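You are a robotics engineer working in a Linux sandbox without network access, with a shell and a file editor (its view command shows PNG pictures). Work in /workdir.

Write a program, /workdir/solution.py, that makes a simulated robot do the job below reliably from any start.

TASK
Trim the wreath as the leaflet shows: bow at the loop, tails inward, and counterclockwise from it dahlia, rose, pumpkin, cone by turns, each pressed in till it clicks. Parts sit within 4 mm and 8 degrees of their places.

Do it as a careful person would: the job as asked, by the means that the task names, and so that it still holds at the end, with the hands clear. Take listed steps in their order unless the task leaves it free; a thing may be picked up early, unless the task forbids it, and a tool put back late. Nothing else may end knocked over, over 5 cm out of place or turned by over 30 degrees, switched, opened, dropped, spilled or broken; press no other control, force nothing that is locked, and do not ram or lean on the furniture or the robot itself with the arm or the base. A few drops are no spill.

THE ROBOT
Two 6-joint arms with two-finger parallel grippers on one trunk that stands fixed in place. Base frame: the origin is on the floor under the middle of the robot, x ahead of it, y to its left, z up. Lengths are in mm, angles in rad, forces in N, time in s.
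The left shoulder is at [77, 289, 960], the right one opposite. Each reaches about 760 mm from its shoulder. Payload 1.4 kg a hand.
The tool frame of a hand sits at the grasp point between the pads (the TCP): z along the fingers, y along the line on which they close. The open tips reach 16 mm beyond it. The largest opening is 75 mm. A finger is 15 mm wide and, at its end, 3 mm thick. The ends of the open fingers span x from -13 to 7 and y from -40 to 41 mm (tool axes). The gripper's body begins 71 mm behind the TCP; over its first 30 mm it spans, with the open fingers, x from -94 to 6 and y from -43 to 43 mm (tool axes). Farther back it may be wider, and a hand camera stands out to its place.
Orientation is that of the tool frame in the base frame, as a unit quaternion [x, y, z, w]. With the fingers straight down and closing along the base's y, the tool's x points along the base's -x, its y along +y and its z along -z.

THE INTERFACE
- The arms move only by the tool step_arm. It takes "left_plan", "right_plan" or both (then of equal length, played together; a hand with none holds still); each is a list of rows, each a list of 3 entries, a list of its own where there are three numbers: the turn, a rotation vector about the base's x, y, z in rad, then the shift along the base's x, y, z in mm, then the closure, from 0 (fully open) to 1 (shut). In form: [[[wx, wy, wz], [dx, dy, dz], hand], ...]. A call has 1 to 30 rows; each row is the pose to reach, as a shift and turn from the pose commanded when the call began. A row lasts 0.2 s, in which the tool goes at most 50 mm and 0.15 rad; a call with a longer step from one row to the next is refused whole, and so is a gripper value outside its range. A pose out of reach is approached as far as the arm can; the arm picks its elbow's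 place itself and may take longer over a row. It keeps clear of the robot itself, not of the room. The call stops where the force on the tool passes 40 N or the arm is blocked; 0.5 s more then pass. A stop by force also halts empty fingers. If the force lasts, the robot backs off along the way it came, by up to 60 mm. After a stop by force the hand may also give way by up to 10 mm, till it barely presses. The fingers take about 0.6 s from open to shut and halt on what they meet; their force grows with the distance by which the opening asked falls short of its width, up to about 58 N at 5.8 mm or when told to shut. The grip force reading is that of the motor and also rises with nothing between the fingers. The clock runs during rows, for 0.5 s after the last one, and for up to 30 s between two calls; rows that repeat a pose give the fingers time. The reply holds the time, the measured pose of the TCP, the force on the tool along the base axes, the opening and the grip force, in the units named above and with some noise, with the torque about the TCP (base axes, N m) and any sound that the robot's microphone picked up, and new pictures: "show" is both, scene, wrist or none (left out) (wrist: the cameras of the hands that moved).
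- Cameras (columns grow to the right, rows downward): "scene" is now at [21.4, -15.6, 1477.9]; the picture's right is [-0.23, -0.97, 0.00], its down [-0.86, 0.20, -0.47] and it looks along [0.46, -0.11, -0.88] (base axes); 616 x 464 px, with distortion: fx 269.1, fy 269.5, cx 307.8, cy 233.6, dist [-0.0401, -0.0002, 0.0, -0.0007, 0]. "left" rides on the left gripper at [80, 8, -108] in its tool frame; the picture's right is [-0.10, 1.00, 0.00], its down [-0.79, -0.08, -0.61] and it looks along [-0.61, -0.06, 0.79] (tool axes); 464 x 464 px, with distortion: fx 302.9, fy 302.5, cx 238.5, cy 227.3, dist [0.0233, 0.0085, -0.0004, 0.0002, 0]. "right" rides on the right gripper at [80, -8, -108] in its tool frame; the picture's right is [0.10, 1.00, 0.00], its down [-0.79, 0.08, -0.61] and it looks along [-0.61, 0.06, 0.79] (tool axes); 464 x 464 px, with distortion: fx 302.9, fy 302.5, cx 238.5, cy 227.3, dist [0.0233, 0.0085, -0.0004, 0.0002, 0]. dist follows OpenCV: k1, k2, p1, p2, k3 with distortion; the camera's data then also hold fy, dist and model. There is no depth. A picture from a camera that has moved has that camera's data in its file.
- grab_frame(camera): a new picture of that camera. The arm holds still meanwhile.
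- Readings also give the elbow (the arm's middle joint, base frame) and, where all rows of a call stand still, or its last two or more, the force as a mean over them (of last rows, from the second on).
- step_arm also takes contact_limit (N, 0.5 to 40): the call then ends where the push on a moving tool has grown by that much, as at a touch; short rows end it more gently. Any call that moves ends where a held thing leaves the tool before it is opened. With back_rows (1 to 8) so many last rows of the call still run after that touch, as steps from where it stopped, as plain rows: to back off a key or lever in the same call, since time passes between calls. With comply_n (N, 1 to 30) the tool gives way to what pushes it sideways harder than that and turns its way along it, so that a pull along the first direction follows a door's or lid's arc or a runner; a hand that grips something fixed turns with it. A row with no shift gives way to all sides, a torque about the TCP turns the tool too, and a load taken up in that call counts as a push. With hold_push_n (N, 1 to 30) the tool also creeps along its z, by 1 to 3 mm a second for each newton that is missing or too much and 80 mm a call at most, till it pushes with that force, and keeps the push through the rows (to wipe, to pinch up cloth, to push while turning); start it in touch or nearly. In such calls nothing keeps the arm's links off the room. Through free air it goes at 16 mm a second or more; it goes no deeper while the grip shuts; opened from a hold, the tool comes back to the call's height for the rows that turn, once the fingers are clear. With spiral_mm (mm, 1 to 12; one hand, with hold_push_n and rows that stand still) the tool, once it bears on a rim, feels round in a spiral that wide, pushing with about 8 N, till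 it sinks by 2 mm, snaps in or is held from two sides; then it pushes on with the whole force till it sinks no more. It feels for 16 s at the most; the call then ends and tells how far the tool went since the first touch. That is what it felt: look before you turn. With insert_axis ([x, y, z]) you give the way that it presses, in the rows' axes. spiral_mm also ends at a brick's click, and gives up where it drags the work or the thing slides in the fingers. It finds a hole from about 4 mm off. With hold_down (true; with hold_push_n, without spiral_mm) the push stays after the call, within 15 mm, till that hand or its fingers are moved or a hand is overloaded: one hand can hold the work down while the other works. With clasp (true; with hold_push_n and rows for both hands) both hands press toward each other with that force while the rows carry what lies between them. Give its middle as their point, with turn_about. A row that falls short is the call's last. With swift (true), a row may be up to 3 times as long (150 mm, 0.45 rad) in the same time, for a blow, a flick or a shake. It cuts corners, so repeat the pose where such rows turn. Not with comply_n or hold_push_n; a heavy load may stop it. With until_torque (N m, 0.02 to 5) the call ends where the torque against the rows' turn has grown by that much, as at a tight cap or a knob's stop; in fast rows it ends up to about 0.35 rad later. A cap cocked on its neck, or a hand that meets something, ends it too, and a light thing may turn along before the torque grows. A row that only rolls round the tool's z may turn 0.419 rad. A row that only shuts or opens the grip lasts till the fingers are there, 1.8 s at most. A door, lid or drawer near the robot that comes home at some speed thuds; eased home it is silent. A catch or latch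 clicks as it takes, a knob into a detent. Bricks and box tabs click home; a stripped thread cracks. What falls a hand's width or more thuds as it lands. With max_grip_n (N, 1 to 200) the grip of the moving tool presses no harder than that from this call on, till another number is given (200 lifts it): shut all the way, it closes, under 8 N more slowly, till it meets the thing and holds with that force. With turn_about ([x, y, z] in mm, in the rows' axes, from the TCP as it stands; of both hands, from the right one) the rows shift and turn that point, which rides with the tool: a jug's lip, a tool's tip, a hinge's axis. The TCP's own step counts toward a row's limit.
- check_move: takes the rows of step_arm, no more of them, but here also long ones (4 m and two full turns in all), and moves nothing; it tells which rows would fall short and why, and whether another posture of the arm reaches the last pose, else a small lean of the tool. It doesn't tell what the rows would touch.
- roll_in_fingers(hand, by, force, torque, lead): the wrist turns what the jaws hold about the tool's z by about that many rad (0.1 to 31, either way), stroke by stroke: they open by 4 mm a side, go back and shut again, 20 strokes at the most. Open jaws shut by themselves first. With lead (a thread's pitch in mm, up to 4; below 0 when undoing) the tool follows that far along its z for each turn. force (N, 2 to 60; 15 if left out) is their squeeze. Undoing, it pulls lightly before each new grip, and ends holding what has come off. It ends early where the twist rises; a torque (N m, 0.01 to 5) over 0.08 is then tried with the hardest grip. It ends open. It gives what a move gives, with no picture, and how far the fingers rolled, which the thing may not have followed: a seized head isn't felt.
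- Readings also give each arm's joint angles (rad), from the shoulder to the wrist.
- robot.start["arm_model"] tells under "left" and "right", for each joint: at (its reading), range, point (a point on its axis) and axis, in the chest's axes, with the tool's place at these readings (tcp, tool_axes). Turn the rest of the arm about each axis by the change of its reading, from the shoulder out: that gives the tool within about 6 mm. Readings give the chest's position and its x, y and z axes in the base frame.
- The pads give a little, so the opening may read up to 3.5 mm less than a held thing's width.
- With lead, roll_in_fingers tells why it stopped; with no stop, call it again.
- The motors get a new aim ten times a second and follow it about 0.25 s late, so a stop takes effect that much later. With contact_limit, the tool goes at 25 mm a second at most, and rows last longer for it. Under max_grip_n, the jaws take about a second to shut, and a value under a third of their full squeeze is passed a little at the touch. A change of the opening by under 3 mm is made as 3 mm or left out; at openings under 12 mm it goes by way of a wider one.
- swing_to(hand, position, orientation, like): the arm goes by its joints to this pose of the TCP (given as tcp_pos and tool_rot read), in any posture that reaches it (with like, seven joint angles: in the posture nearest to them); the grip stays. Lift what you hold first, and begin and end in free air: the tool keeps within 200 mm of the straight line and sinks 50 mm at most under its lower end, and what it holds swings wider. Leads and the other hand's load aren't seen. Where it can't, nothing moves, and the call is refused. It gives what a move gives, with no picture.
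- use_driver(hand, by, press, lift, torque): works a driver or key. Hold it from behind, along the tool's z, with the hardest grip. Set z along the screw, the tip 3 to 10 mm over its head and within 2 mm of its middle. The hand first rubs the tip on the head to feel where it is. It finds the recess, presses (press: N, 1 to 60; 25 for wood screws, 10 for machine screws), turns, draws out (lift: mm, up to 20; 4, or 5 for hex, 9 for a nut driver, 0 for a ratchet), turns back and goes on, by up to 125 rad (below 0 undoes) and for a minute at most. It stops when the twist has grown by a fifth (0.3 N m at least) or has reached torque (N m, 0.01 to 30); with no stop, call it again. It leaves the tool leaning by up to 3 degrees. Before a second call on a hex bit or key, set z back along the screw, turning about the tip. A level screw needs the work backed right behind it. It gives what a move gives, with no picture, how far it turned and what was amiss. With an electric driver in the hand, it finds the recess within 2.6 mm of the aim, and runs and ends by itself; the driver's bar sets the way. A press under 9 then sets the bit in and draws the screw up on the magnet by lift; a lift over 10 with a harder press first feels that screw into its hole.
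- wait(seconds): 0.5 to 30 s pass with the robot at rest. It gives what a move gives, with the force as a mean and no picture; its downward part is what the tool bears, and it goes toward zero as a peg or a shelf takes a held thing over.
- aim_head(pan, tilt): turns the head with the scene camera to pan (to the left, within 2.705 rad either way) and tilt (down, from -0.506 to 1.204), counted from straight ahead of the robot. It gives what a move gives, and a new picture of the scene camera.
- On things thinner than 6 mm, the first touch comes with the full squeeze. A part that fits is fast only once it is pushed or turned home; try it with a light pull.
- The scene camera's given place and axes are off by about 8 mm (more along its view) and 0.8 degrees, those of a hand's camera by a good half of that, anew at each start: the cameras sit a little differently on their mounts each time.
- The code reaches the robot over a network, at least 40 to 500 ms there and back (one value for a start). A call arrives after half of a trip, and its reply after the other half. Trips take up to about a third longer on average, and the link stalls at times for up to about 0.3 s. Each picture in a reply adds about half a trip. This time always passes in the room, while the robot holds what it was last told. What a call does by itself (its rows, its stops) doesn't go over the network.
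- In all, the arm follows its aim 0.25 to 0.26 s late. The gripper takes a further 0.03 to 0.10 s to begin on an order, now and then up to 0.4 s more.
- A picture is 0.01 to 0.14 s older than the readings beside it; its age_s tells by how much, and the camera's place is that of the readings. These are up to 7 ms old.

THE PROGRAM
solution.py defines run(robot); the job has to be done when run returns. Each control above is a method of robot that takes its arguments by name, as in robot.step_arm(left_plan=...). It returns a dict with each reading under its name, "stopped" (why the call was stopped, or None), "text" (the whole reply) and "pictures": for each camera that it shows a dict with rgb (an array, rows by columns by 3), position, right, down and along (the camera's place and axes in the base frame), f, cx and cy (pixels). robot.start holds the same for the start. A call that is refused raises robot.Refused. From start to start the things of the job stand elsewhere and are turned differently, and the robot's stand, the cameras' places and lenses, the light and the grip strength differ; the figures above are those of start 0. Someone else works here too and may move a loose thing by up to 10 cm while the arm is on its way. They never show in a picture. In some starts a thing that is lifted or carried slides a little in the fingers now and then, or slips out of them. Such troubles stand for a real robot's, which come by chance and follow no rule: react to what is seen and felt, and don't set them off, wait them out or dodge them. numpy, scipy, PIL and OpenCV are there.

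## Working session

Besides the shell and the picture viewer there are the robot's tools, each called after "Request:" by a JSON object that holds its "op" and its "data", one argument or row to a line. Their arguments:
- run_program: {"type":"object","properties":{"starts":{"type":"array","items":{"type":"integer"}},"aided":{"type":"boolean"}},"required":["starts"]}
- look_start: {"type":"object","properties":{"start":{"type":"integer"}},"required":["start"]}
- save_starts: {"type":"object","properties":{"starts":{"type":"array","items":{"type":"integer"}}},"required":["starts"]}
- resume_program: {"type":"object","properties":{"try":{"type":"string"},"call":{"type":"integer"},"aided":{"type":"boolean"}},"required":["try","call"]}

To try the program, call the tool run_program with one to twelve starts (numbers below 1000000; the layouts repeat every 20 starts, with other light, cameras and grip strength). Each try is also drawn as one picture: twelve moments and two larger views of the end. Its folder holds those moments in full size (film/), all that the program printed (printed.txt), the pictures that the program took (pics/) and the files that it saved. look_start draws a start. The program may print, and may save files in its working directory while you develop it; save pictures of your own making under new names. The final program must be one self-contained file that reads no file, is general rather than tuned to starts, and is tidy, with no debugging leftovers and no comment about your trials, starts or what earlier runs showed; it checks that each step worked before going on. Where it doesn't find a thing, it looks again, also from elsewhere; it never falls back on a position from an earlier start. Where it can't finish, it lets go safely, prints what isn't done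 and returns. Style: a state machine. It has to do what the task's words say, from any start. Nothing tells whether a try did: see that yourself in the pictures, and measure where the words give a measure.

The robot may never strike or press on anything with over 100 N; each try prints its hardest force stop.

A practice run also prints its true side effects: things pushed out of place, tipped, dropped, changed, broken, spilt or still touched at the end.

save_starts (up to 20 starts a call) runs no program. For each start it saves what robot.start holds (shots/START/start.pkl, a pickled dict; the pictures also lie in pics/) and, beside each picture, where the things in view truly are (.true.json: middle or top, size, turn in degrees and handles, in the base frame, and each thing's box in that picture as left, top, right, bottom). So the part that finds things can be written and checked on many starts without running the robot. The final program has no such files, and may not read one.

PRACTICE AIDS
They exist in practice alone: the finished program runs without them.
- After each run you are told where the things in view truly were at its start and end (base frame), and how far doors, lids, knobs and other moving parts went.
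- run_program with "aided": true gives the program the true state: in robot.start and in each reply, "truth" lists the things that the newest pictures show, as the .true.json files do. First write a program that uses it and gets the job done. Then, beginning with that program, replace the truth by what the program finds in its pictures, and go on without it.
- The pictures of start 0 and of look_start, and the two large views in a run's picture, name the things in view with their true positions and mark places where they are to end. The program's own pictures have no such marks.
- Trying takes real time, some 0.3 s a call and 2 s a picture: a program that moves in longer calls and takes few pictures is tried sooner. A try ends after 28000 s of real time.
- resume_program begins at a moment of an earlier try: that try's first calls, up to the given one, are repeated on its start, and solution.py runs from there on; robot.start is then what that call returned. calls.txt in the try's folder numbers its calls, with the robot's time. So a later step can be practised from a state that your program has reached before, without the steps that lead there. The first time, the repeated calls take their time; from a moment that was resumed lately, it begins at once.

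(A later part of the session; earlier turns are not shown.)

Request:
{"op": "run_program", "data": {
  "starts": [32,37,20,26,54,38,53,29,23,21,28,50],
  "aided": true
}}

```text
start 32: the program ran to its end; ended at 2538 s after 1504 calls; force stops 0; side effects: none; picture: runs/026_start32/film.png
truly, at the start (base frame, mm): wreath ring middle [431.0, 70.0, 749.0], turned -89.0 degrees; dahlia pick middle [356.0, -246.0, 768.0], turned -90.0 degrees; rose pick middle [486.0, 458.0, 764.0], turned -69.0 degrees; cone pick middle [246.0, 430.0, 762.0], turned -152.0 degrees; dahlia pick middle [355.0, 306.0, 768.0], turned 45.0 degrees; rose pick middle [518.0, 306.0, 770.0], turned -90.0 degrees; pumpkin pick middle [629.0, -202.0, 758.0], turned -32.0 degrees; cone pick middle [275.0, -165.0, 781.0], turned -90.0 degrees; dahlia pick middle [516.0, -246.0, 768.0], turned -90.0 degrees; rose pick middle [438.0, 306.0, 770.0], turned -90.0 degrees; pumpkin pick middle [275.0, 305.0, 776.0], turned -90.0 degrees; cone pick middle [605.0, 276.0, 760.0], turned -69.0 degrees; dahlia pick middle [542.0, -372.0, 762.0], turned -67.0 degrees; rose pick middle [672.0, 417.0, 764.0], turned 47.0 degrees; pumpkin pick middle [482.0, -421.0, 758.0], turned -36.0 degrees; cone pick middle [264.0, -351.0, 759.0], turned 73.0 degrees
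truly, at the end (base frame, mm): wreath ring middle [425.0, 62.0, 749.0], turned -89.0 degrees; dahlia pick middle [524.0, 136.0, 766.0], turned -128.0 degrees; rose pick middle [325.0, 147.0, 768.0], turned 132.0 degrees; pumpkin pick middle [315.0, -49.0, 774.0], turned 66.0 degrees; cone pick middle [288.0, 79.0, 779.0], turned 0.0 degrees; dahlia pick middle [353.0, 194.0, 766.0], turned -16.0 degrees; rose pick middle [304.0, -2.0, 768.0], turned 180.0 degrees; pumpkin pick middle [496.0, -47.0, 774.0], turned -115.0 degrees; cone pick middle [365.0, -50.0, 779.0], turned 137.0 degrees; dahlia pick middle [265.0, 35.0, 766.0], turned 40.0 degrees; rose pick middle [448.0, -51.0, 768.0], turned -151.0 degrees; pumpkin pick middle [448.0, 196.0, 774.0], turned -71.0 degrees; cone pick middle [507.0, 3.0, 779.0], turned -34.0 degrees; dahlia pick middle [407.0, -81.0, 766.0], turned -78.0 degrees; rose pick middle [479.0, 157.0, 768.0], turned -68.0 degrees; pumpkin pick middle [279.0, 129.0, 774.0], turned -61.0 degrees
Setback: the fingers missed the rose.
Setback: the fingers missed the pumpkin.
17 of 17 parts have clicked home.

start 37: the program ran to its end; ended at 2189 s after 1292 calls; force stops 0; side effects: none; picture: runs/026_start37/film.png
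truly, at the start (base frame, mm): wreath ring middle [444.0, 20.0, 749.0], turned -94.0 degrees; dahlia pick middle [356.0, -296.0, 768.0], turned -90.0 degrees; rose pick middle [317.0, 407.0, 764.0], turned -17.0 degrees; pumpkin pick middle [580.0, -327.0, 762.0], turned -21.0 degrees; cone pick middle [235.0, 404.0, 759.0], turned 58.0 degrees; dahlia pick middle [436.0, 334.0, 768.0], turned -90.0 degrees; rose pick middle [509.0, 379.0, 764.0], turned -86.0 degrees; pumpkin pick middle [355.0, -215.0, 776.0], turned -90.0 degrees; cone pick middle [275.0, -215.0, 781.0], turned -90.0 degrees; dahlia pick middle [261.0, -422.0, 762.0], turned -73.0 degrees; rose pick middle [405.0, 412.0, 764.0], turned -25.0 degrees; pumpkin pick middle [242.0, 252.0, 770.0], turned 101.0 degrees; cone pick middle [586.0, 249.0, 760.0], turned -157.0 degrees; dahlia pick middle [233.0, -315.0, 762.0], turned -113.0 degrees; rose pick middle [696.0, 293.0, 764.0], turned -10.0 degrees; cone pick middle [588.0, -414.0, 759.0], turned -23.0 degrees
truly, at the end (base frame, mm): wreath ring middle [437.0, 20.0, 749.0], turned -95.0 degrees; dahlia pick middle [544.0, 83.0, 766.0], turned -111.0 degrees; rose pick middle [347.0, 115.0, 768.0], turned 142.0 degrees; pumpkin pick middle [299.0, 103.0, 774.0], turned 142.0 degrees; cone pick middle [425.0, 140.0, 779.0], turned 132.0 degrees; dahlia pick middle [378.0, 158.0, 766.0], turned -142.0 degrees; rose pick middle [499.0, 104.0, 768.0], turned 173.0 degrees; pumpkin pick middle [315.0, -78.0, 774.0], turned -2.0 degrees; cone pick middle [511.0, -47.0, 779.0], turned -131.0 degrees; dahlia pick middle [273.0, 10.0, 766.0], turned 134.0 degrees; rose pick middle [312.0, -28.0, 768.0], turned -133.0 degrees; pumpkin pick middle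 [474.0, 152.0, 774.0], turned 130.0 degrees; cone pick middle [365.0, -84.0, 779.0], turned 99.0 degrees; dahlia pick middle [401.0, -120.0, 766.0], turned 160.0 degrees; rose pick middle [444.0, -89.0, 768.0], turned -7.0 degrees; pumpkin pick middle [496.0, -95.0, 774.0], turned 134.0 degrees
17 of 17 parts have clicked home.

start 20: the program ran to its end; ended at 2203 s after 1306 calls; force stops 0; side effects: none; picture: runs/026_start20/film.png
truly, at the start (base frame, mm): wreath ring middle [431.0, -80.0, 749.0], turned -90.0 degrees; dahlia pick middle [486.0, -563.0, 762.0], turned -58.0 degrees; rose pick middle [358.0, 236.0, 770.0], turned -90.0 degrees; pumpkin pick middle [435.0, -315.0, 776.0], turned -90.0 degrees; cone pick middle [276.0, 282.0, 759.0], turned -78.0 degrees; dahlia pick middle [506.0, 291.0, 762.0], turned -48.0 degrees; rose pick middle [518.0, 156.0, 770.0], turned -90.0 degrees; pumpkin pick middle [336.0, -483.0, 758.0], turned -30.0 degrees; cone pick middle [275.0, -315.0, 781.0], turned -90.0 degrees; dahlia pick middle [545.0, -470.0, 762.0], turned -161.0 degrees; rose pick middle [438.0, 156.0, 770.0], turned -90.0 degrees; pumpkin pick middle [217.0, 149.0, 758.0], turned 118.0 degrees; dahlia pick middle [226.0, -475.0, 762.0], turned 166.0 degrees; rose pick middle [358.0, 156.0, 770.0], turned -90.0 degrees; pumpkin pick middle [561.0, -269.0, 762.0], turned 54.0 degrees; cone pick middle [678.0, -368.0, 760.0], turned -73.0 degrees
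truly, at the end (base frame, mm): wreath ring middle [423.0, -83.0, 749.0], turned -91.0 degrees; dahlia pick middle [400.0, -224.0, 766.0], turned -9.0 degrees; rose pick middle [438.0, -197.0, 768.0], turned 124.0 degrees; pumpkin pick middle [309.0, -190.0, 774.0], turned -1.0 degrees; cone pick middle [502.0, -145.0, 779.0], turned -80.0 degrees; dahlia pick middle [354.0, 49.0, 766.0], turned -110.0 degrees; rose pick middle [480.0, 6.0, 768.0], turned -142.0 degrees; pumpkin pick middle [490.0, -194.0, 774.0], turned 149.0 degrees; cone pick middle [359.0, -193.0, 779.0], turned 164.0 degrees; dahlia pick middle [526.0, -12.0, 766.0], turned -91.0 degrees; rose pick middle [299.0, -143.0, 768.0], turned 151.0 degrees; pumpkin pick middle [450.0, 51.0, 774.0], turned 110.0 degrees; cone pick middle [286.0, -61.0, 779.0], turned 9.0 degrees; dahlia pick middle [262.0, -104.0, 766.0], turned 55.0 degrees; rose pick middle [325.0, 5.0, 768.0], turned 130.0 degrees; pumpkin pick middle [280.0, -11.0, 774.0], turned -110.0 degrees
17 of 17 parts have clicked home.

start 26: the program ran to its end; ended at 3296 s after 1707 calls; force stops 0; side effects: none; picture: runs/026_start26/film.png
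truly, at the start (base frame, mm): wreath ring middle [428.0, -5.0, 749.0], turned -90.0 degrees; dahlia pick middle [315.0, -380.0, 762.0], turned -55.0 degrees; rose pick middle [236.0, 207.0, 764.0], turned 172.0 degrees; pumpkin pick middle [529.0, -405.0, 758.0], turned 89.0 degrees; cone pick middle [277.0, 356.0, 760.0], turned 65.0 degrees; dahlia pick middle [505.0, 319.0, 762.0], turned -160.0 degrees; rose pick middle [684.0, 212.0, 764.0], turned 32.0 degrees; cone pick middle [275.0, -265.0, 781.0], turned -90.0 degrees; dahlia pick middle [564.0, -332.0, 754.0], turned 98.0 degrees; rose pick middle [438.0, 206.0, 770.0], turned -90.0 degrees; pumpkin pick middle [389.0, 398.0, 758.0], turned 66.0 degrees; cone pick middle [587.0, 229.0, 760.0], turned -57.0 degrees; dahlia pick middle [222.0, -380.0, 762.0], turned -27.0 degrees; rose pick middle [358.0, 206.0, 770.0], turned -90.0 degrees; cone pick middle [487.0, -495.0, 759.0], turned 93.0 degrees; ribbon bow middle [304.0, -479.0, 753.0], turned 118.0 degrees
truly, at the end (base frame, mm): wreath ring middle [425.0, -6.0, 749.0], turned -89.0 degrees; dahlia pick middle [263.0, -32.0, 766.0], turned 149.0 degrees; rose pick middle [304.0, -68.0, 768.0], turned -176.0 degrees; pumpkin pick middle [495.0, -115.0, 774.0], turned 177.0 degrees; cone pick middle [288.0, 13.0, 779.0], turned 41.0 degrees; dahlia pick middle [354.0, 128.0, 766.0], turned 14.0 degrees; rose pick middle [441.0, -117.0, 768.0], turned 71.0 degrees; pumpkin pick middle [280.0, 63.0, 774.0], turned -157.0 degrees; cone pick middle [364.0, -117.0, 779.0], turned 158.0 degrees; dahlia pick middle [524.0, 69.0, 766.0], turned 99.0 degrees; rose pick middle [481.0, 85.0, 768.0], turned -141.0 degrees; pumpkin pick middle [450.0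, 129.0, 774.0], turned 46.0 degrees; cone pick middle [506.0, -66.0, 779.0], turned 3.0 degrees; dahlia pick middle [404.0, -149.0, 766.0], turned -134.0 degrees; rose pick middle [326.0, 80.0, 768.0], turned 131.0 degrees; pumpkin pick middle [314.0, -115.0, 774.0], turned 5.0 degrees
Setback: the fingers missed the rose.
Setback: the rose is no longer there.
Setback: no rose is where one seemed to be.
Setback: the fingers missed the rose.
Setback: the fingers missed the rose.
Setback: no rose is where one seemed to be.
Setback: no rose is where one seemed to be.
Setback: a part lies beyond the cameras' reach.
Setback: a part lies beyond the cameras' reach.
Setback: a part lies beyond the cameras' reach.
Setback: a part lies beyond the cameras' reach.
Setback: the rose has slipped out of the fingers.
17 of 17 parts have clicked home.

start 54: the program ran to its end; ended at 2348 s after 1458 calls; force stops 0; side effects: none; picture: runs/026_start54/film.png
truly, at the start (base frame, mm): wreath ring middle [434.0, 60.0, 749.0], turned -89.0 degrees; dahlia pick middle [250.0, -315.0, 762.0], turned 89.0 degrees; rose pick middle [571.0, 466.0, 764.0], turned -76.0 degrees; pumpkin pick middle [435.0, -165.0, 776.0], turned -90.0 degrees; cone pick middle [253.0, 461.0, 760.0], turned 85.0 degrees; dahlia pick middle [629.0, 398.0, 762.0], turned 82.0 degrees; rose pick middle [607.0, 326.0, 764.0], turned 79.0 degrees; pumpkin pick middle [223.0, -278.0, 762.0], turned -91.0 degrees; cone pick middle [275.0, -165.0, 781.0], turned -90.0 degrees; dahlia pick middle [545.0, -295.0, 762.0], turned -118.0 degrees; rose pick middle [438.0, 306.0, 770.0], turned -90.0 degrees; pumpkin pick middle [209.0, 277.0, 758.0], turned -112.0 degrees; cone pick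 middle [515.0, 385.0, 781.0], turned -90.0 degrees; dahlia pick middle [620.0, -151.0, 762.0], turned 91.0 degrees; rose pick middle [342.0, 432.0, 764.0], turned 0.0 degrees; pumpkin pick middle [430.0, -425.0, 758.0], turned -72.0 degrees
truly, at the end (base frame, mm): wreath ring middle [427.0, 59.0, 749.0], turned -90.0 degrees; dahlia pick middle [403.0, -84.0, 766.0], turned 172.0 degrees; rose pick middle [448.0, -52.0, 768.0], turned -104.0 degrees; pumpkin pick middle [314.0, -49.0, 774.0], turned -69.0 degrees; cone pick middle [291.0, 80.0, 779.0], turned 33.0 degrees; dahlia pick middle [357.0, 193.0, 766.0], turned 84.0 degrees; rose pick middle [331.0, 152.0, 768.0], turned -21.0 degrees; pumpkin pick middle [455.0, 192.0, 774.0], turned -48.0 degrees; cone pick middle [364.0, -51.0, 779.0], turned 132.0 degrees; dahlia pick middle [266.0, 37.0, 766.0], turned 51.0 degrees; rose pick middle [304.0, -2.0, 768.0], turned 160.0 degrees; pumpkin pick middle [284.0, 130.0, 774.0], turned -59.0 degrees; cone pick middle [406.0, 177.0, 779.0], turned -118.0 degrees; dahlia pick middle [528.0, 132.0, 766.0], turned 102.0 degrees; rose pick middle [485.0, 150.0, 768.0], turned -112.0 degrees; pumpkin pick middle [495.0, -52.0, 774.0], turned 162.0 degrees
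17 of 17 parts have clicked home.

start 38: the program ran to its end; ended at 2390 s after 1446 calls; force stops 0; side effects: none; picture: runs/026_start38/film.png
truly, at the start (base frame, mm): wreath ring middle [491.0, 62.0, 749.0], turned -87.0 degrees; dahlia pick middle [406.0, -246.0, 768.0], turned -90.0 degrees; rose pick middle [408.0, 386.0, 770.0], turned -90.0 degrees; pumpkin pick middle [562.0, -107.0, 758.0], turned 44.0 degrees; cone pick middle [254.0, 379.0, 760.0], turned 176.0 degrees; dahlia pick middle [448.0, 466.0, 762.0], turned 84.0 degrees; rose pick middle [661.0, 301.0, 764.0], turned 60.0 degrees; pumpkin pick middle [434.0, -297.0, 762.0], turned 133.0 degrees; cone pick middle [307.0, -337.0, 760.0], turned 60.0 degrees; dahlia pick middle [725.0, -226.0, 762.0], turned 147.0 degrees; rose pick middle [488.0, 306.0, 770.0], turned -90.0 degrees; pumpkin pick middle [272.0, 321.0, 762.0], turned 123.0 degrees; cone pick middle [562.0, 461.0, 759.0], turned 84.0 degrees; dahlia pick middle [276.0, -252.0, 762.0], turned 157.0 degrees; pumpkin pick middle [669.0, -212.0, 758.0], turned -97.0 degrees; cone pick middle [361.0, -377.0, 760.0], turned -176.0 degrees
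truly, at the end (base frame, mm): wreath ring middle [488.0, 58.0, 749.0], turned -87.0 degrees; dahlia pick middle [328.0, 26.0, 766.0], turned 62.0 degrees; rose pick middle [539.0, 150.0, 768.0], turned -162.0 degrees; pumpkin pick middle [381.0, -56.0, 774.0], turned -131.0 degrees; cone pick middle [459.0, 174.0, 779.0], turned 131.0 degrees; dahlia pick middle [410.0, 188.0, 766.0], turned 40.0 degrees; rose pick middle [383.0, 141.0, 768.0], turned 85.0 degrees; pumpkin pick middle [507.0, 193.0, 774.0], turned -103.0 degrees; cone pick middle [571.0, 1.0, 779.0], turned -142.0 degrees; dahlia pick middle [584.0, 135.0, 766.0], turned -171.0 degrees; rose pick middle [370.0, -10.0, 768.0], turned -161.0 degrees; pumpkin pick middle [340.0, 120.0, 774.0], turned 7.0 degrees; cone pick middle [350.0, 71.0, 779.0], turned 152.0 degrees; dahlia pick middle [472.0, -84.0, 766.0], turned 79.0 degrees; rose pick middle [511.0, -56.0, 768.0], turned 136.0 degrees; pumpkin pick middle [562.0, -49.0, 774.0], turned 8.0 degrees
17 of 17 parts have clicked home.

start 53: the program ran to its end; ended at 3428 s after 2070 calls; force stops 0; side effects: none; picture: runs/026_start53/film.png
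truly, at the start (base frame, mm): wreath ring middle [531.0, -30.0, 749.0], turned -90.0 degrees; dahlia pick middle [534.0, -381.0, 762.0], turned 63.0 degrees; rose pick middle [336.0, 280.0, 764.0], turned 167.0 degrees; pumpkin pick middle [679.0, -481.0, 758.0], turned -83.0 degrees; cone pick middle [389.0, 349.0, 760.0], turned -64.0 degrees; dahlia pick middle [536.0, 284.0, 768.0], turned -90.0 degrees; rose pick middle [666.0, 194.0, 764.0], turned -18.0 degrees; pumpkin pick middle [435.0, -431.0, 758.0], turned 102.0 degrees; cone pick middle [375.0, -265.0, 781.0], turned -90.0 degrees; rose pick middle [746.0, 263.0, 764.0], turned 129.0 degrees; pumpkin pick middle [450.0, 353.0, 758.0], turned -159.0 degrees; cone pick middle [606.0, 329.0, 763.0], turned 112.0 degrees; dahlia pick middle [376.0, -346.0, 768.0], turned -90.0 degrees; rose pick middle [458.0, 206.0, 770.0], turned -90.0 degrees; pumpkin pick middle [573.0, -214.0, 758.0], turned 18.0 degrees; cone pick middle [365.0, -470.0, 762.0], turned -25.0 degrees
truly, at the end (base frame, mm): wreath ring middle [525.0, -32.0, 749.0], turned -89.0 degrees; dahlia pick middle [364.0, -60.0, 766.0], turned -160.0 degrees; rose pick middle [575.0, 59.0, 768.0], turned 70.0 degrees; pumpkin pick middle [413.0, -142.0, 774.0], turned 119.0 degrees; cone pick middle [606.0, -92.0, 779.0], turned -20.0 degrees; dahlia pick middle [454.0, 99.0, 766.0], turned -74.0 degrees; rose pick middle [424.0, 59.0, 768.0], turned 28.0 degrees; pumpkin pick middle [380.0, 37.0, 774.0], turned 152.0 degrees; cone pick middle [464.0, -144.0, 779.0], turned 175.0 degrees; dahlia pick middle [503.0, -176.0, 766.0], turned -174.0 degrees; rose pick middle [541.0, -145.0, 768.0], turned 89.0 degrees; pumpkin pick middle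 [550.0, 102.0, 774.0], turned 87.0 degrees; cone pick middle [388.0, -13.0, 779.0], turned 178.0 degrees; dahlia pick middle [624.0, 43.0, 766.0], turned 105.0 degrees; rose pick middle [404.0, -95.0, 768.0], turned -163.0 degrees; pumpkin pick middle [595.0, -142.0, 774.0], turned 1.0 degrees
Setback: no dahlia is where one seemed to be.
Setback: no bow is where one seemed to be.
Setback: the fingers missed the bow.
Setback: the fingers missed the bow.
Setback: the bow is no longer there.
Setback: the bow is no longer there.
Setback: the fingers missed the bow.
Setback: the bow is no longer there.
Setback: no bow is where one seemed to be.
Setback: no bow is where one seemed to be.
Setback: the bow is out of reach.
Setback: the bow is out of reach.
Setback: the bow is out of reach.
Setback: the bow is out of reach.
Setback: the bow is out of reach.
Setback: the bow is out of reach.
Setback: the bow is out of reach.
Setback: the bow is out of reach.
Setback: the bow is out of reach.
Not done: the bow at hole 0 isn't in.
16 of 17 parts have clicked home.

start 29: the program ran to its end; ended at 10668 s after 6725 calls; force stops 1, the hardest at 44 N; side effects: none; picture: runs/026_start29/film.png
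truly, at the start (base frame, mm): wreath ring middle [508.0, -20.0, 749.0], turned -92.0 degrees; dahlia pick middle [456.0, -346.0, 768.0], turned -90.0 degrees; rose pick middle [329.0, 198.0, 764.0], turned -11.0 degrees; cone pick middle [375.0, 285.0, 781.0], turned -90.0 degrees; dahlia pick middle [536.0, 284.0, 768.0], turned -90.0 degrees; rose pick middle [618.0, 206.0, 770.0], turned -90.0 degrees; pumpkin pick middle [516.0, -222.0, 759.0], turned -108.0 degrees; cone pick middle [387.0, -459.0, 760.0], turned 165.0 degrees; rose pick middle [445.0, 362.0, 764.0], turned 35.0 degrees; pumpkin pick middle [376.0, 366.0, 758.0], turned 58.0 degrees; cone pick middle [615.0, 285.0, 781.0], turned -90.0 degrees; dahlia pick middle [321.0, -350.0, 762.0], turned 82.0 degrees; rose pick middle [752.0, 221.0, 764.0], turned -97.0 degrees; pumpkin pick middle [690.0, -205.0, 758.0], turned 76.0 degrees; cone pick middle [536.0, -387.0, 768.0], turned 54.0 degrees; ribbon bow middle [580.0, -490.0, 760.0], turned -164.0 degrees
truly, at the end (base frame, mm): wreath ring middle [536.0, -14.0, 749.0], turned -80.0 degrees; dahlia pick middle [456.0, -346.0, 768.0], turned -85.0 degrees; rose pick middle [494.0, 4.0, 753.0], turned 160.0 degrees; pumpkin pick middle [624.0, 75.0, 774.0], turned -134.0 degrees; cone pick middle [425.0, 58.0, 779.0], turned -93.0 degrees; dahlia pick middle [541.0, 121.0, 766.0], turned -84.0 degrees; rose pick middle [400.0, -19.0, 768.0], turned -161.0 degrees; pumpkin pick middle [538.0, -158.0, 774.0], turned 97.0 degrees; cone pick middle [573.0, -121.0, 779.0], turned 164.0 degrees; dahlia pick middle [616.0, -346.0, 768.0], turned -90.0 degrees; rose pick middle [495.0, -131.0, 768.0], turned -58.0 degrees; pumpkin pick middle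 [445.0, 105.0, 774.0], turned 142.0 degrees; cone pick middle [574.0, 85.0, 779.0], turned -104.0 degrees; dahlia pick middle [433.0, -142.0, 771.0], turned 145.0 degrees; rose pick middle [498.0, 100.0, 768.0], turned -94.0 degrees; pumpkin pick middle [382.0, -65.0, 774.0], turned 31.0 degrees
s hole.
Setback: no rose is where one seemed to be.
Setback: no rose is where one seemed to be.
Setback: the rose didn't find its hole.
Setback: the rose didn't find its hole.
Setback: the fingers missed the rose.
Setback: the rose didn't find its hole.
Setback: the rose didn't find its hole.
Setback: the rose didn't find its hole.
Setback: the rose didn't find its hole.
Setback: the rose is no longer there.
Setback: the rose didn't find its hole.
Setback: the rose didn't find its hole.
Setback: the rose didn't find its hole.
Setback: the rose didn't find its hole.
Setback: the rose didn't find its hole.
Setback: the rose didn't find its hole.
Setback: the rose didn't find its hole.
Setback: the rose didn't find its hole.
Setback: the rose didn't find its hole.
Setback: the rose didn't find its hole.
Setback: the rose didn't find its hole.
Setback: the rose didn't find its hole.
Setback: the rose didn't find its hole.
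Setback: the rose didn't find its hole.
Setback: the right hand was stopped at the ring.
Setback: the rose is no longer there.
Setback: the fingers missed the rose.
Setback: the rose didn't find its hole.
Setback: the rose didn't find its hole.
Setback: the rose didn't find its hole.
Setback: the rose didn't find its hole.
Setback: the way to the cone is blocked.
Setback: the way to the cone is blocked.
Setback: the way to the cone is blocked.
Setback: the way to the cone is blocked.
Setback: the way to the cone is blocked.
Setback: the cone doesn't show in the fingers.
Setback: the right hand didn't get to its rest.
Setback: the ring's holes aren't where they were.
Setback: the cone is stuck.
Setback: the way to the cone is blocked.
Setback: the ring's holes aren't where they were.
Not done: the bow at hole 0 isn't in.
Not done: the dahlia at hole 1 isn't in.
Not done: the rose at hole 2 isn't in.
Not done: the pumpkin at hole 3 didn't click.
Not done: the cone at hole 4 didn't click.
Not done: the dahlia at hole 5 didn't click.
Not done: the rose at hole 6 didn't click.
Not done: the pumpkin at hole 7 didn't click.
Not done: the cone at hole 8 didn't click.
Not done: the dahlia at hole 9 isn't in.
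Not done: the rose at hole 10 didn't click.
Not done: the pumpkin at hole 11 didn't click.
Not done: the cone at hole 12 didn't click.
Not done: the dahlia at hole 13 didn't click.
Not done: the rose at hole 14 didn't click.
Not done: the pumpkin at hole 15 didn't click.
Not done: the cone at hole 16 didn't click.
0 of 17 parts have clicked home.

start 23: the program ran to its end; ended at 3146 s after 1785 calls; force stops 0; side effects: wr pumpkin2 on the floor; picture: runs/026_start23/film.png
truly, at the start (base frame, mm): wreath ring middle [431.0, 20.0, 749.0], turned -90.0 degrees; dahlia pick middle [343.0, -342.0, 754.0], turned 83.0 degrees; rose pick middle [316.0, 412.0, 751.0], turned -111.0 degrees; pumpkin pick middle [534.0, -450.0, 758.0], turned -43.0 degrees; cone pick middle [210.0, 319.0, 760.0], turned -146.0 degrees; dahlia pick middle [569.0, 294.0, 762.0], turned 12.0 degrees; rose pick middle [427.0, 416.0, 764.0], turned 178.0 degrees; pumpkin pick middle [343.0, -153.0, 762.0], turned 131.0 degrees; cone pick middle [275.0, -215.0, 781.0], turned -90.0 degrees; rose pick middle [438.0, 256.0, 770.0], turned -90.0 degrees; pumpkin pick middle [211.0, 262.0, 762.0], turned 103.0 degrees; cone pick middle [557.0, 412.0, 759.0], turned 16.0 degrees; dahlia pick middle [253.0, -389.0, 762.0], turned 53.0 degrees; rose pick middle [358.0, 256.0, 770.0], turned -90.0 degrees; pumpkin pick middle [603.0, -279.0, 758.0], turned 98.0 degrees; cone pick middle [435.0, -295.0, 781.0], turned -90.0 degrees
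truly, at the end (base frame, mm): wreath ring middle [425.0, 19.0, 749.0], turned -89.0 degrees; dahlia pick middle [265.0, -9.0, 766.0], turned -97.0 degrees; rose pick middle [478.0, 114.0, 768.0], turned -39.0 degrees; pumpkin pick middle [314.0, -91.0, 774.0], turned -149.0 degrees; cone pick middle [401.0, 136.0, 779.0], turned -103.0 degrees; dahlia pick middle [352.0, 152.0, 766.0], turned 51.0 degrees; rose pick middle [324.0, 109.0, 768.0], turned 19.0 degrees; pumpkin pick middle [449.0, 153.0, 774.0], turned 92.0 degrees; cone pick middle [506.0, -41.0, 779.0], turned -129.0 degrees; dahlia pick middle [523.0, 93.0, 766.0], turned 170.0 degrees; rose pick middle [304.0, -44.0, 768.0], turned -172.0 degrees; cone pick middle [287.0, 37.0, 779.0], turned 53.0 degrees; dahlia pick middle [406.0, -124.0, 766.0], turned -74.0 degrees; rose pick middle [442.0, -94.0, 768.0], turned 105.0 degrees; pumpkin pick middle [495.0, -90.0, 774.0], turned 30.0 degrees; cone pick middle [365.0, -93.0, 779.0], turned -66.0 degrees
Setback: the fingers missed the dahlia.
Setback: no rose is where one seemed to be.
Setback: no rose is where one seemed to be.
Setback: the fingers missed the pumpkin.
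Setback: the fingers missed the pumpkin.
Setback: no pumpkin is where one seemed to be.
Setback: no pumpkin is where one seemed to be.
Setback: no pumpkin is where one seemed to be.
Setback: no pumpkin is where one seemed to be.
Not done: the pumpkin at hole 7 isn't in.
16 of 17 parts have clicked home.

start 21: the program ran to its end; ended at 2936 s after 1589 calls; force stops 0; side effects: none; picture: runs/026_start21/film.png
truly, at the start (base frame, mm): wreath ring middle [473.0, 35.0, 749.0], turned -91.0 degrees; dahlia pick middle [452.0, -461.0, 762.0], turned 33.0 degrees; rose pick middle [655.0, 252.0, 764.0], turned -177.0 degrees; pumpkin pick middle [684.0, -238.0, 758.0], turned -134.0 degrees; cone pick middle [261.0, 351.0, 760.0], turned -163.0 degrees; dahlia pick middle [448.0, 416.0, 762.0], turned 9.0 degrees; rose pick middle [568.0, 256.0, 770.0], turned -90.0 degrees; pumpkin pick middle [405.0, -215.0, 776.0], turned -90.0 degrees; cone pick middle [259.0, -227.0, 760.0], turned -134.0 degrees; rose pick middle [639.0, 378.0, 764.0], turned -171.0 degrees; pumpkin pick middle [271.0, 296.0, 758.0], turned 92.0 degrees; cone pick middle [731.0, 348.0, 760.0], turned -8.0 degrees; dahlia pick middle [280.0, -338.0, 762.0], turned -32.0 degrees; rose pick middle [408.0, 256.0, 770.0], turned -90.0 degrees; pumpkin pick middle [607.0, -393.0, 758.0], turned -148.0 degrees; ribbon bow middle [378.0, -345.0, 760.0], turned -159.0 degrees
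truly, at the end (base frame, mm): wreath ring middle [467.0, 31.0, 749.0], turned -91.0 degrees; dahlia pick middle [306.0, 7.0, 766.0], turned -138.0 degrees; rose pick middle [375.0, 122.0, 768.0], turned -122.0 degrees; pumpkin pick middle [324.0, 104.0, 774.0], turned -78.0 degrees; cone pick middle [447.0, 150.0, 779.0], turned 148.0 degrees; dahlia pick middle [399.0, 164.0, 766.0], turned -137.0 degrees; rose pick middle [346.0, -28.0, 768.0], turned -162.0 degrees; pumpkin pick middle [353.0, -76.0, 774.0], turned -71.0 degrees; cone pick middle [547.0, -31.0, 779.0], turned -89.0 degrees; dahlia pick middle [568.0, 103.0, 766.0], turned 122.0 degrees; rose pick middle [484.0, -84.0, 768.0], turned 151.0 degrees; pumpkin pick middle [495.0, 165.0, 774.0], turned 5.0 degrees; cone pick middle [331.0, 53.0, 779.0], turned -60.0 degrees; dahlia pick middle [442.0, -110.0, 766.0], turned 132.0 degrees; rose pick middle [525.0, 121.0, 768.0], turned -127.0 degrees; pumpkin pick middle [535.0, -80.0, 774.0], turned 119.0 degrees
Setback: the rose is no longer there.
Setback: the right hand didn't get through.
Setback: no cone is where one seemed to be.
Setback: the cone is no longer there.
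Setback: no cone is where one seemed to be.
Setback: no cone is where one seemed to be.
Setback: the cone is no longer there.
17 of 17 parts have clicked home.

start 28: the program ran to its end; ended at 3113 s after 1510 calls; force stops 0; side effects: none; picture: runs/026_start28/film.png
truly, at the start (base frame, mm): wreath ring middle [498.0, -66.0, 749.0], turned -87.0 degrees; dahlia pick middle [274.0, -294.0, 762.0], turned -12.0 degrees; rose pick middle [437.0, 309.0, 764.0], turned 147.0 degrees; pumpkin pick middle [485.0, -315.0, 776.0], turned -90.0 degrees; cone pick middle [305.0, 302.0, 759.0], turned 71.0 degrees; dahlia pick middle [571.0, 278.0, 753.0], turned -75.0 degrees; rose pick middle [644.0, 179.0, 764.0], turned 54.0 degrees; pumpkin pick middle [405.0, -315.0, 776.0], turned -90.0 degrees; cone pick middle [365.0, -484.0, 760.0], turned 23.0 degrees; dahlia pick middle [485.0, -442.0, 754.0], turned 81.0 degrees; rose pick middle [488.0, 156.0, 770.0], turned -90.0 degrees; pumpkin pick middle [325.0, 155.0, 776.0], turned -90.0 degrees; cone pick middle [709.0, 228.0, 760.0], turned -96.0 degrees; dahlia pick middle [276.0, -393.0, 762.0], turned -40.0 degrees; rose pick middle [408.0, 156.0, 770.0], turned -90.0 degrees; pumpkin pick middle [602.0, -260.0, 762.0], turned 114.0 degrees
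truly, at the end (base frame, mm): wreath ring middle [495.0, -65.0, 749.0], turned -87.0 degrees; dahlia pick middle [478.0, -207.0, 766.0], turned 83.0 degrees; rose pick middle [393.0, 23.0, 768.0], turned -18.0 degrees; pumpkin pick middle [569.0, -172.0, 774.0], turned -92.0 degrees; cone pick middle [357.0, -51.0, 779.0], turned 72.0 degrees; dahlia pick middle [592.0, 11.0, 766.0], turned -132.0 degrees; rose pick middle [541.0, 30.0, 768.0], turned 44.0 degrees; pumpkin pick middle [387.0, -179.0, 774.0], turned -7.0 degrees; cone pick middle [578.0, -122.0, 779.0], turned 97.0 degrees; dahlia pick middle [420.0, 63.0, 766.0], turned -74.0 degrees; rose pick middle [376.0, -132.0, 768.0], turned -173.0 degrees; pumpkin pick middle [515.0, 70.0, 774.0], turned -59.0 degrees; cone pick middle [467.0, 52.0, 779.0], turned 73.0 degrees; dahlia pick middle [337.0, -96.0, 766.0], turned 8.0 degrees; rose pick middle [519.0, -173.0, 768.0], turned -31.0 degrees; pumpkin pick middle [348.0, -2.0, 774.0], turned -166.0 degrees
Setback: no rose is where one seemed to be.
17 of 17 parts have clicked home.

start 50: the program ran to its end; ended at 2958 s after 1601 calls; force stops 0; side effects: none; picture: runs/026_start50/film.png
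truly, at the start (base frame, mm): wreath ring middle [506.0, -42.0, 749.0], turned -88.0 degrees; rose pick middle [322.0, 365.0, 764.0], turned -105.0 degrees; pumpkin pick middle [461.0, -464.0, 758.0], turned -178.0 degrees; cone pick middle [401.0, 374.0, 759.0], turned 113.0 degrees; dahlia pick middle [555.0, 333.0, 753.0], turned -51.0 degrees; rose pick middle [336.0, 278.0, 764.0], turned -111.0 degrees; pumpkin pick middle [455.0, -265.0, 776.0], turned -90.0 degrees; cone pick middle [375.0, -265.0, 781.0], turned -90.0 degrees; dahlia pick middle [383.0, -458.0, 762.0], turned -130.0 degrees; rose pick middle [538.0, 206.0, 770.0], turned -90.0 degrees; pumpkin pick middle [321.0, 198.0, 762.0], turned 122.0 degrees; cone pick middle [615.0, 285.0, 781.0], turned -90.0 degrees; dahlia pick middle [329.0, -355.0, 762.0], turned 1.0 degrees; rose pick middle [710.0, 293.0, 764.0], turned 159.0 degrees; pumpkin pick middle [656.0, -452.0, 758.0], turned -127.0 degrees; cone pick middle [557.0, -394.0, 759.0], turned -83.0 degrees
truly, at the end (base frame, mm): wreath ring middle [503.0, -42.0, 749.0], turned -87.0 degrees; dahlia pick middle [344.0, -76.0, 766.0], turned -131.0 degrees; rose pick middle [398.0, 43.0, 768.0], turned 64.0 degrees; pumpkin pick middle [355.0, 22.0, 774.0], turned -171.0 degrees; cone pick middle [586.0, -98.0, 779.0], turned 79.0 degrees; dahlia pick middle [426.0, 86.0, 766.0], turned -131.0 degrees; rose pick middle [382.0, -109.0, 768.0], turned 138.0 degrees; pumpkin pick middle [396.0, -155.0, 774.0], turned -4.0 degrees; cone pick middle [447.0, -155.0, 779.0], turned -62.0 degrees; dahlia pick middle [601.0, 37.0, 766.0], turned -27.0 degrees; rose pick middle [529.0, -153.0, 768.0], turned -144.0 degrees; pumpkin pick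 middle [522.0, 94.0, 774.0], turned -119.0 degrees; cone pick middle [365.0, -28.0, 779.0], turned 179.0 degrees; dahlia pick middle [489.0, -183.0, 766.0], turned 2.0 degrees; rose pick middle [550.0, 50.0, 768.0], turned 121.0 degrees; pumpkin pick middle [577.0, -148.0, 774.0], turned 127.0 degrees
Setback: no rose is where one seemed to be.
Setback: the cone didn't find its hole.
Setback: the cone didn't find its hole.
17 of 17 parts have clicked home.
```

```bash
cd /workdir; grep -v "   #" runs/026_start29/dev.txt | head -90 | cut -c1-220; grep -c heard runs/026_start*/dev.txt
```

```text
== survey #0 t 0 cpu 1 mb 184 13:35:52
== calibrate #3 t 8.30 cpu 3 mb 205 13:36:04
holes [11, 5, 10, 6, 10, 10, 7, 4, 5]
holes [12, 5, 9, 9, 9, 12, 6, 5, 3]
== choose #86 t 143.70 cpu 10 mb 217 13:38:52
spots [([328.0, -344.0], 0.9), ([630.0, -352.0], 0.85), ([573.0, 288.0], 0.83), ([465.0, -348.0], 0.83)]
== examine #87 t 143.70 cpu 13 mb 217 13:39:03
EXAMINE dahlia right [ 339.6 -357.6  770.2] tilt 0.03 score 846.43 head 0.52 stem 63.66 true ([321.0, -350.0, 762.0], 0, 82.0)
== pick #96 t 165.10 cpu 15 mb 217 13:39:23
GRASP right cost 0.24 [ 337.  -359.8  777.4] z [ 3.2  2.7 -9.1] open 66.00 axis in hand [-4.2  0.  -9.1]
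  last look 621.51
== inspect #110 t 187.60 cpu 15 mb 217 13:39:49
INSPECT right w 46.50 middle [-0.7  1.5  7.1] axis [-4.4 -0.1 -9. ] tip moved [ 0.4  1.9 -1.2] score 786.61 head 0.34 stem 85.37 doubt 1.29 0.00
  seat cost 0.32
== insert #119 t 200.20 cpu 16 mb 217 13:40:15
SEAT 13 cost 0.32 z [ 0.4  4.4 -9. ]
  holes [16 14 13 12 11  3  4  7] True moved [-0.6  0.5  0. ] slid 0.04 stems 34.70 37.25
PECK [-2.   0.2  3.4] [ 0.5  1.1 -0.4] surface 0.00 [ 0.5 -1.3  6. ]
  partly [-0.1 -1.6 -5.9] [1.4 0.2 0.4]
PECK [ 0.3 -0.6  2.1] [-0.2 -1.9 -9.7] surface -0.36 [ 2.1  0.8 -1. ]
  lowered [ -0.2  -1.1 -11.6] of 14.00
PRESS 22.00 slant 0.15 lag 48.93 [  0.   -0.9 -13.1] [-0.5 -0.1 -0.6]
PRESS 28.00 slant 0.15 lag 62.16 [ -0.4  -0.2 -13.1] [-1.1  0.1  0.1]
SET 13 pecks 2 room 4.80 tip [  0.5  -0.5 -13.5]
== examine #147 t 245.70 cpu 17 mb 217 13:41:32
EXAMINE dahlia right [ 408.8 -129.4  775.5] tilt 0.00 score 534.67 head 0.49 stem 27.38 true ([390.0, -123.0, 766.0], 0, 128.0)
== press_home #157 t 263.10 cpu 18 mb 217 13:41:55
TAMP right [ 408.8 -129.4  787.5] z [  0.   0. -10.]
PRESS 22.00 slant 0.00 lag 57.33 [ 0.6 -1.4 -0.8] [-1.3  0.7  2.6]
PRESS 29.00 slant 0.00 lag 74.71 [ 0.8 -1.5 -0.5] [0.9 0.8 3.8]
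SILENT 13
== examine #170 t 290.90 cpu 18 mb 217 13:42:37
EXAMINE dahlia right [ 408.7 -130.   775.5] tilt 0.00 score 537.79 head 0.50 stem 25.29 true ([390.0, -123.0, 766.0], 0, 128.0)
== press_home #180 t 306.70 cpu 19 mb 217 13:42:54
TAMP right [ 408.7 -130.   787.5] z [  0.   0. -10.]
PRESS 22.00 slant 0.00 lag 57.33 [ 0.6 -0.6 -0.9] [1.  0.5 3.7]
PRESS 29.00 slant 0.00 lag 75.57 [ 0.6 -1.  -0.8] [0.6 1.6 3.4]
SILENT 13
== examine #194 t 335.30 cpu 19 mb 217 13:43:32
EXAMINE dahlia right [ 408.6 -129.7  775.5] tilt 0.00 score 529.21 head 0.52 stem 27.29 true ([390.0, -123.0, 766.0], 0, 128.0)
== press_home #204 t 351.30 cpu 20 mb 217 13:43:50
TAMP right [ 408.6 -129.7  787.5] z [  0.   0. -10.]
PRESS 22.00 slant 0.00 lag 57.89 [ 0.8 -1.8 -0.7] [-0.1  0.9  2.3]
PRESS 29.00 slant 0.00 lag 75.26 [ 0.9 -2.4 -0.6] [-0.1  0.7  1.8]
SILENT 13
== choose #216 t 377.50 cpu 20 mb 217 13:44:27
spots [([630.0, -352.0], 0.85), ([573.0, 288.0], 0.81), ([465.0, -348.0], 0.81)]
== examine #221 t 385.80 cpu 22 mb 217 13:44:38
EXAMINE dahlia right [ 635.  -354.   770.5] tilt 0.00 score -214.79 head 0.24 stem 4.66 true ([616.0, -346.0, 768.0], 0, -90.0)
SETBACK no dahlia is where one seemed to be 
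== recover #230 t 400.80 cpu 23 mb 217 13:44:53
== choose #231 t 402.40 cpu 23 mb 217 13:44:54
spots [([465.0, -348.0], 0.82), ([573.0, 288.0], 0.82), ([630.0, -352.0], 0.56)]
== examine #234 t 407.00 cpu 25 mb 217 13:45:04
EXAMINE dahlia right [ 478.3 -345.5  770.2] tilt 0.00 score -94.47 head 0.29 stem 16.04 true ([456.0, -346.0, 768.0], 0, -90.0)
SETBACK no dahlia is where one seemed to be 
== recover #243 t 424.10 cpu 26 mb 217 13:45:23
== choose #244 t 425.80 cpu 26 mb 217 13:45:25
spots [([573.0, 288.0], 0.82), ([630.0, -352.0], 0.56), ([465.0, -348.0], 0.52)]
== examine #247 t 430.20 cpu 29 mb 217 13:45:35
EXAMINE dahlia left [553.5 279.2 775.8] tilt 0.00 score 471.66 head 0.46 stem 33.85 true ([536.0, 284.0, 768.0], 0, -90.0)
== pick #256 t 445.50 cpu 30 mb 217 13:45:57
GRASP left cost 0.28 [550.2 279.8 783. ] z [ 4.2 -0.7 -9.1] open 66.00 axis in hand [-4.2 -0.  -9.1]
  last look 516.66
== inspect #275 t 468.10 cpu 31 mb 217 13:46:22
INSPECT left w 46.70 middle [-1.8  1.   8.3] axis [-4.6 -0.2 -8.9] tip moved [0.3 1.4 0.2] score 768.64 head 0.45 stem 80.24 doubt 1.37 0.00
  seat cost 0.28
== insert #284 t 479.90 cpu 32 mb 217 13:46:43
SEAT 5 cost 0.28 z [ 4.3 -1.6 -8.9]
  holes [5 4 3] True moved [0.9 0.1 0. ] slid 0.10 stems 34.27 33.82
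PECK [0.9 1.  2.4] [ 0.3  1.8 -1. ] surface 0.00 [-2.8  0.1  4.8]
  partly [-1.8 -1.  -5.9] [ 0.9 -0.5  1.2]
PECK [-1.3 -0.1  0. ] [ -2.   -1.2 -11.1] surface -1.00 [ 1.4 -0.1 -0.3]
  lowered [ -0.8  -1.5 -11.8] of 14.00
PRESS 22.00 slant 0.15 lag 101.09 [ -0.8  -2.5 -12.3] [ 0.6 -0.2 -0.8]
PRESS 28.00 slant 0.15 lag 127.68 [ -0.8  -2.9 -12.8] [ 1.9 -0.8 -0.3]
SET 5 pecks 2 room 5.22 tip [ -0.6  -2.8 -12.3]
== examine #312 t 525.60 cpu 32 mb 217 13:48:05
EXAMINE dahlia left [557.  107.6 775.8] tilt 0.00 score 498.78 head 0.52 stem 15.76 true ([540.0, 112.0, 766.0], 0, -98.0)
== press_home #322 t 541.40 cpu 33 mb 217 13:48:29
TAMP left [557.  107.6 787.8] z [ 3.3 -0.9 -9.4]
PRESS 22.00 slant 0.00 lag 104.64 [-1.4  0.7 -0.3] [-0.8  0.8  1.6]
PRESS 29.00 slant 0.00 lag 136.21 [-0.3  1.2 -0.1] [-0.8  0.1  3.9]
SILENT 5
== examine #334 t 567.00 cpu 33 mb 217 13:49:10
EXAMINE dahlia left [556.9 107.9 775.6] tilt 0.00 score 528.10 head 0.49 stem 15.52 true ([540.0, 112.0, 766.0], 0, -100.0)
== press_home #343 t 580.20 cpu 34 mb 217 13:49:27
TAMP left [556.9 107.9 787.6] z [ 3.3 -0.9 -9.4]
PRESS 22.00 slant 0.00 lag 105.19 [-0.2 -0.3 -0.2] [-1.7  0.4  1.7]
PRESS 29.00 slant 0.00 lag 137.77 [-1.1 -0.5  2. ] [ 1.3 -1.  -0.7]
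runs/026_start20/dev.txt:17
runs/026_start21/dev.txt:17
runs/026_start23/dev.txt:19
runs/026_start26/dev.txt:18
runs/026_start28/dev.txt:17
runs/026_start29/dev.txt:2
runs/026_start32/dev.txt:17
runs/026_start37/dev.txt:17
runs/026_start38/dev.txt:17
runs/026_start50/dev.txt:17
runs/026_start53/dev.txt:16
runs/026_start54/dev.txt:17
```

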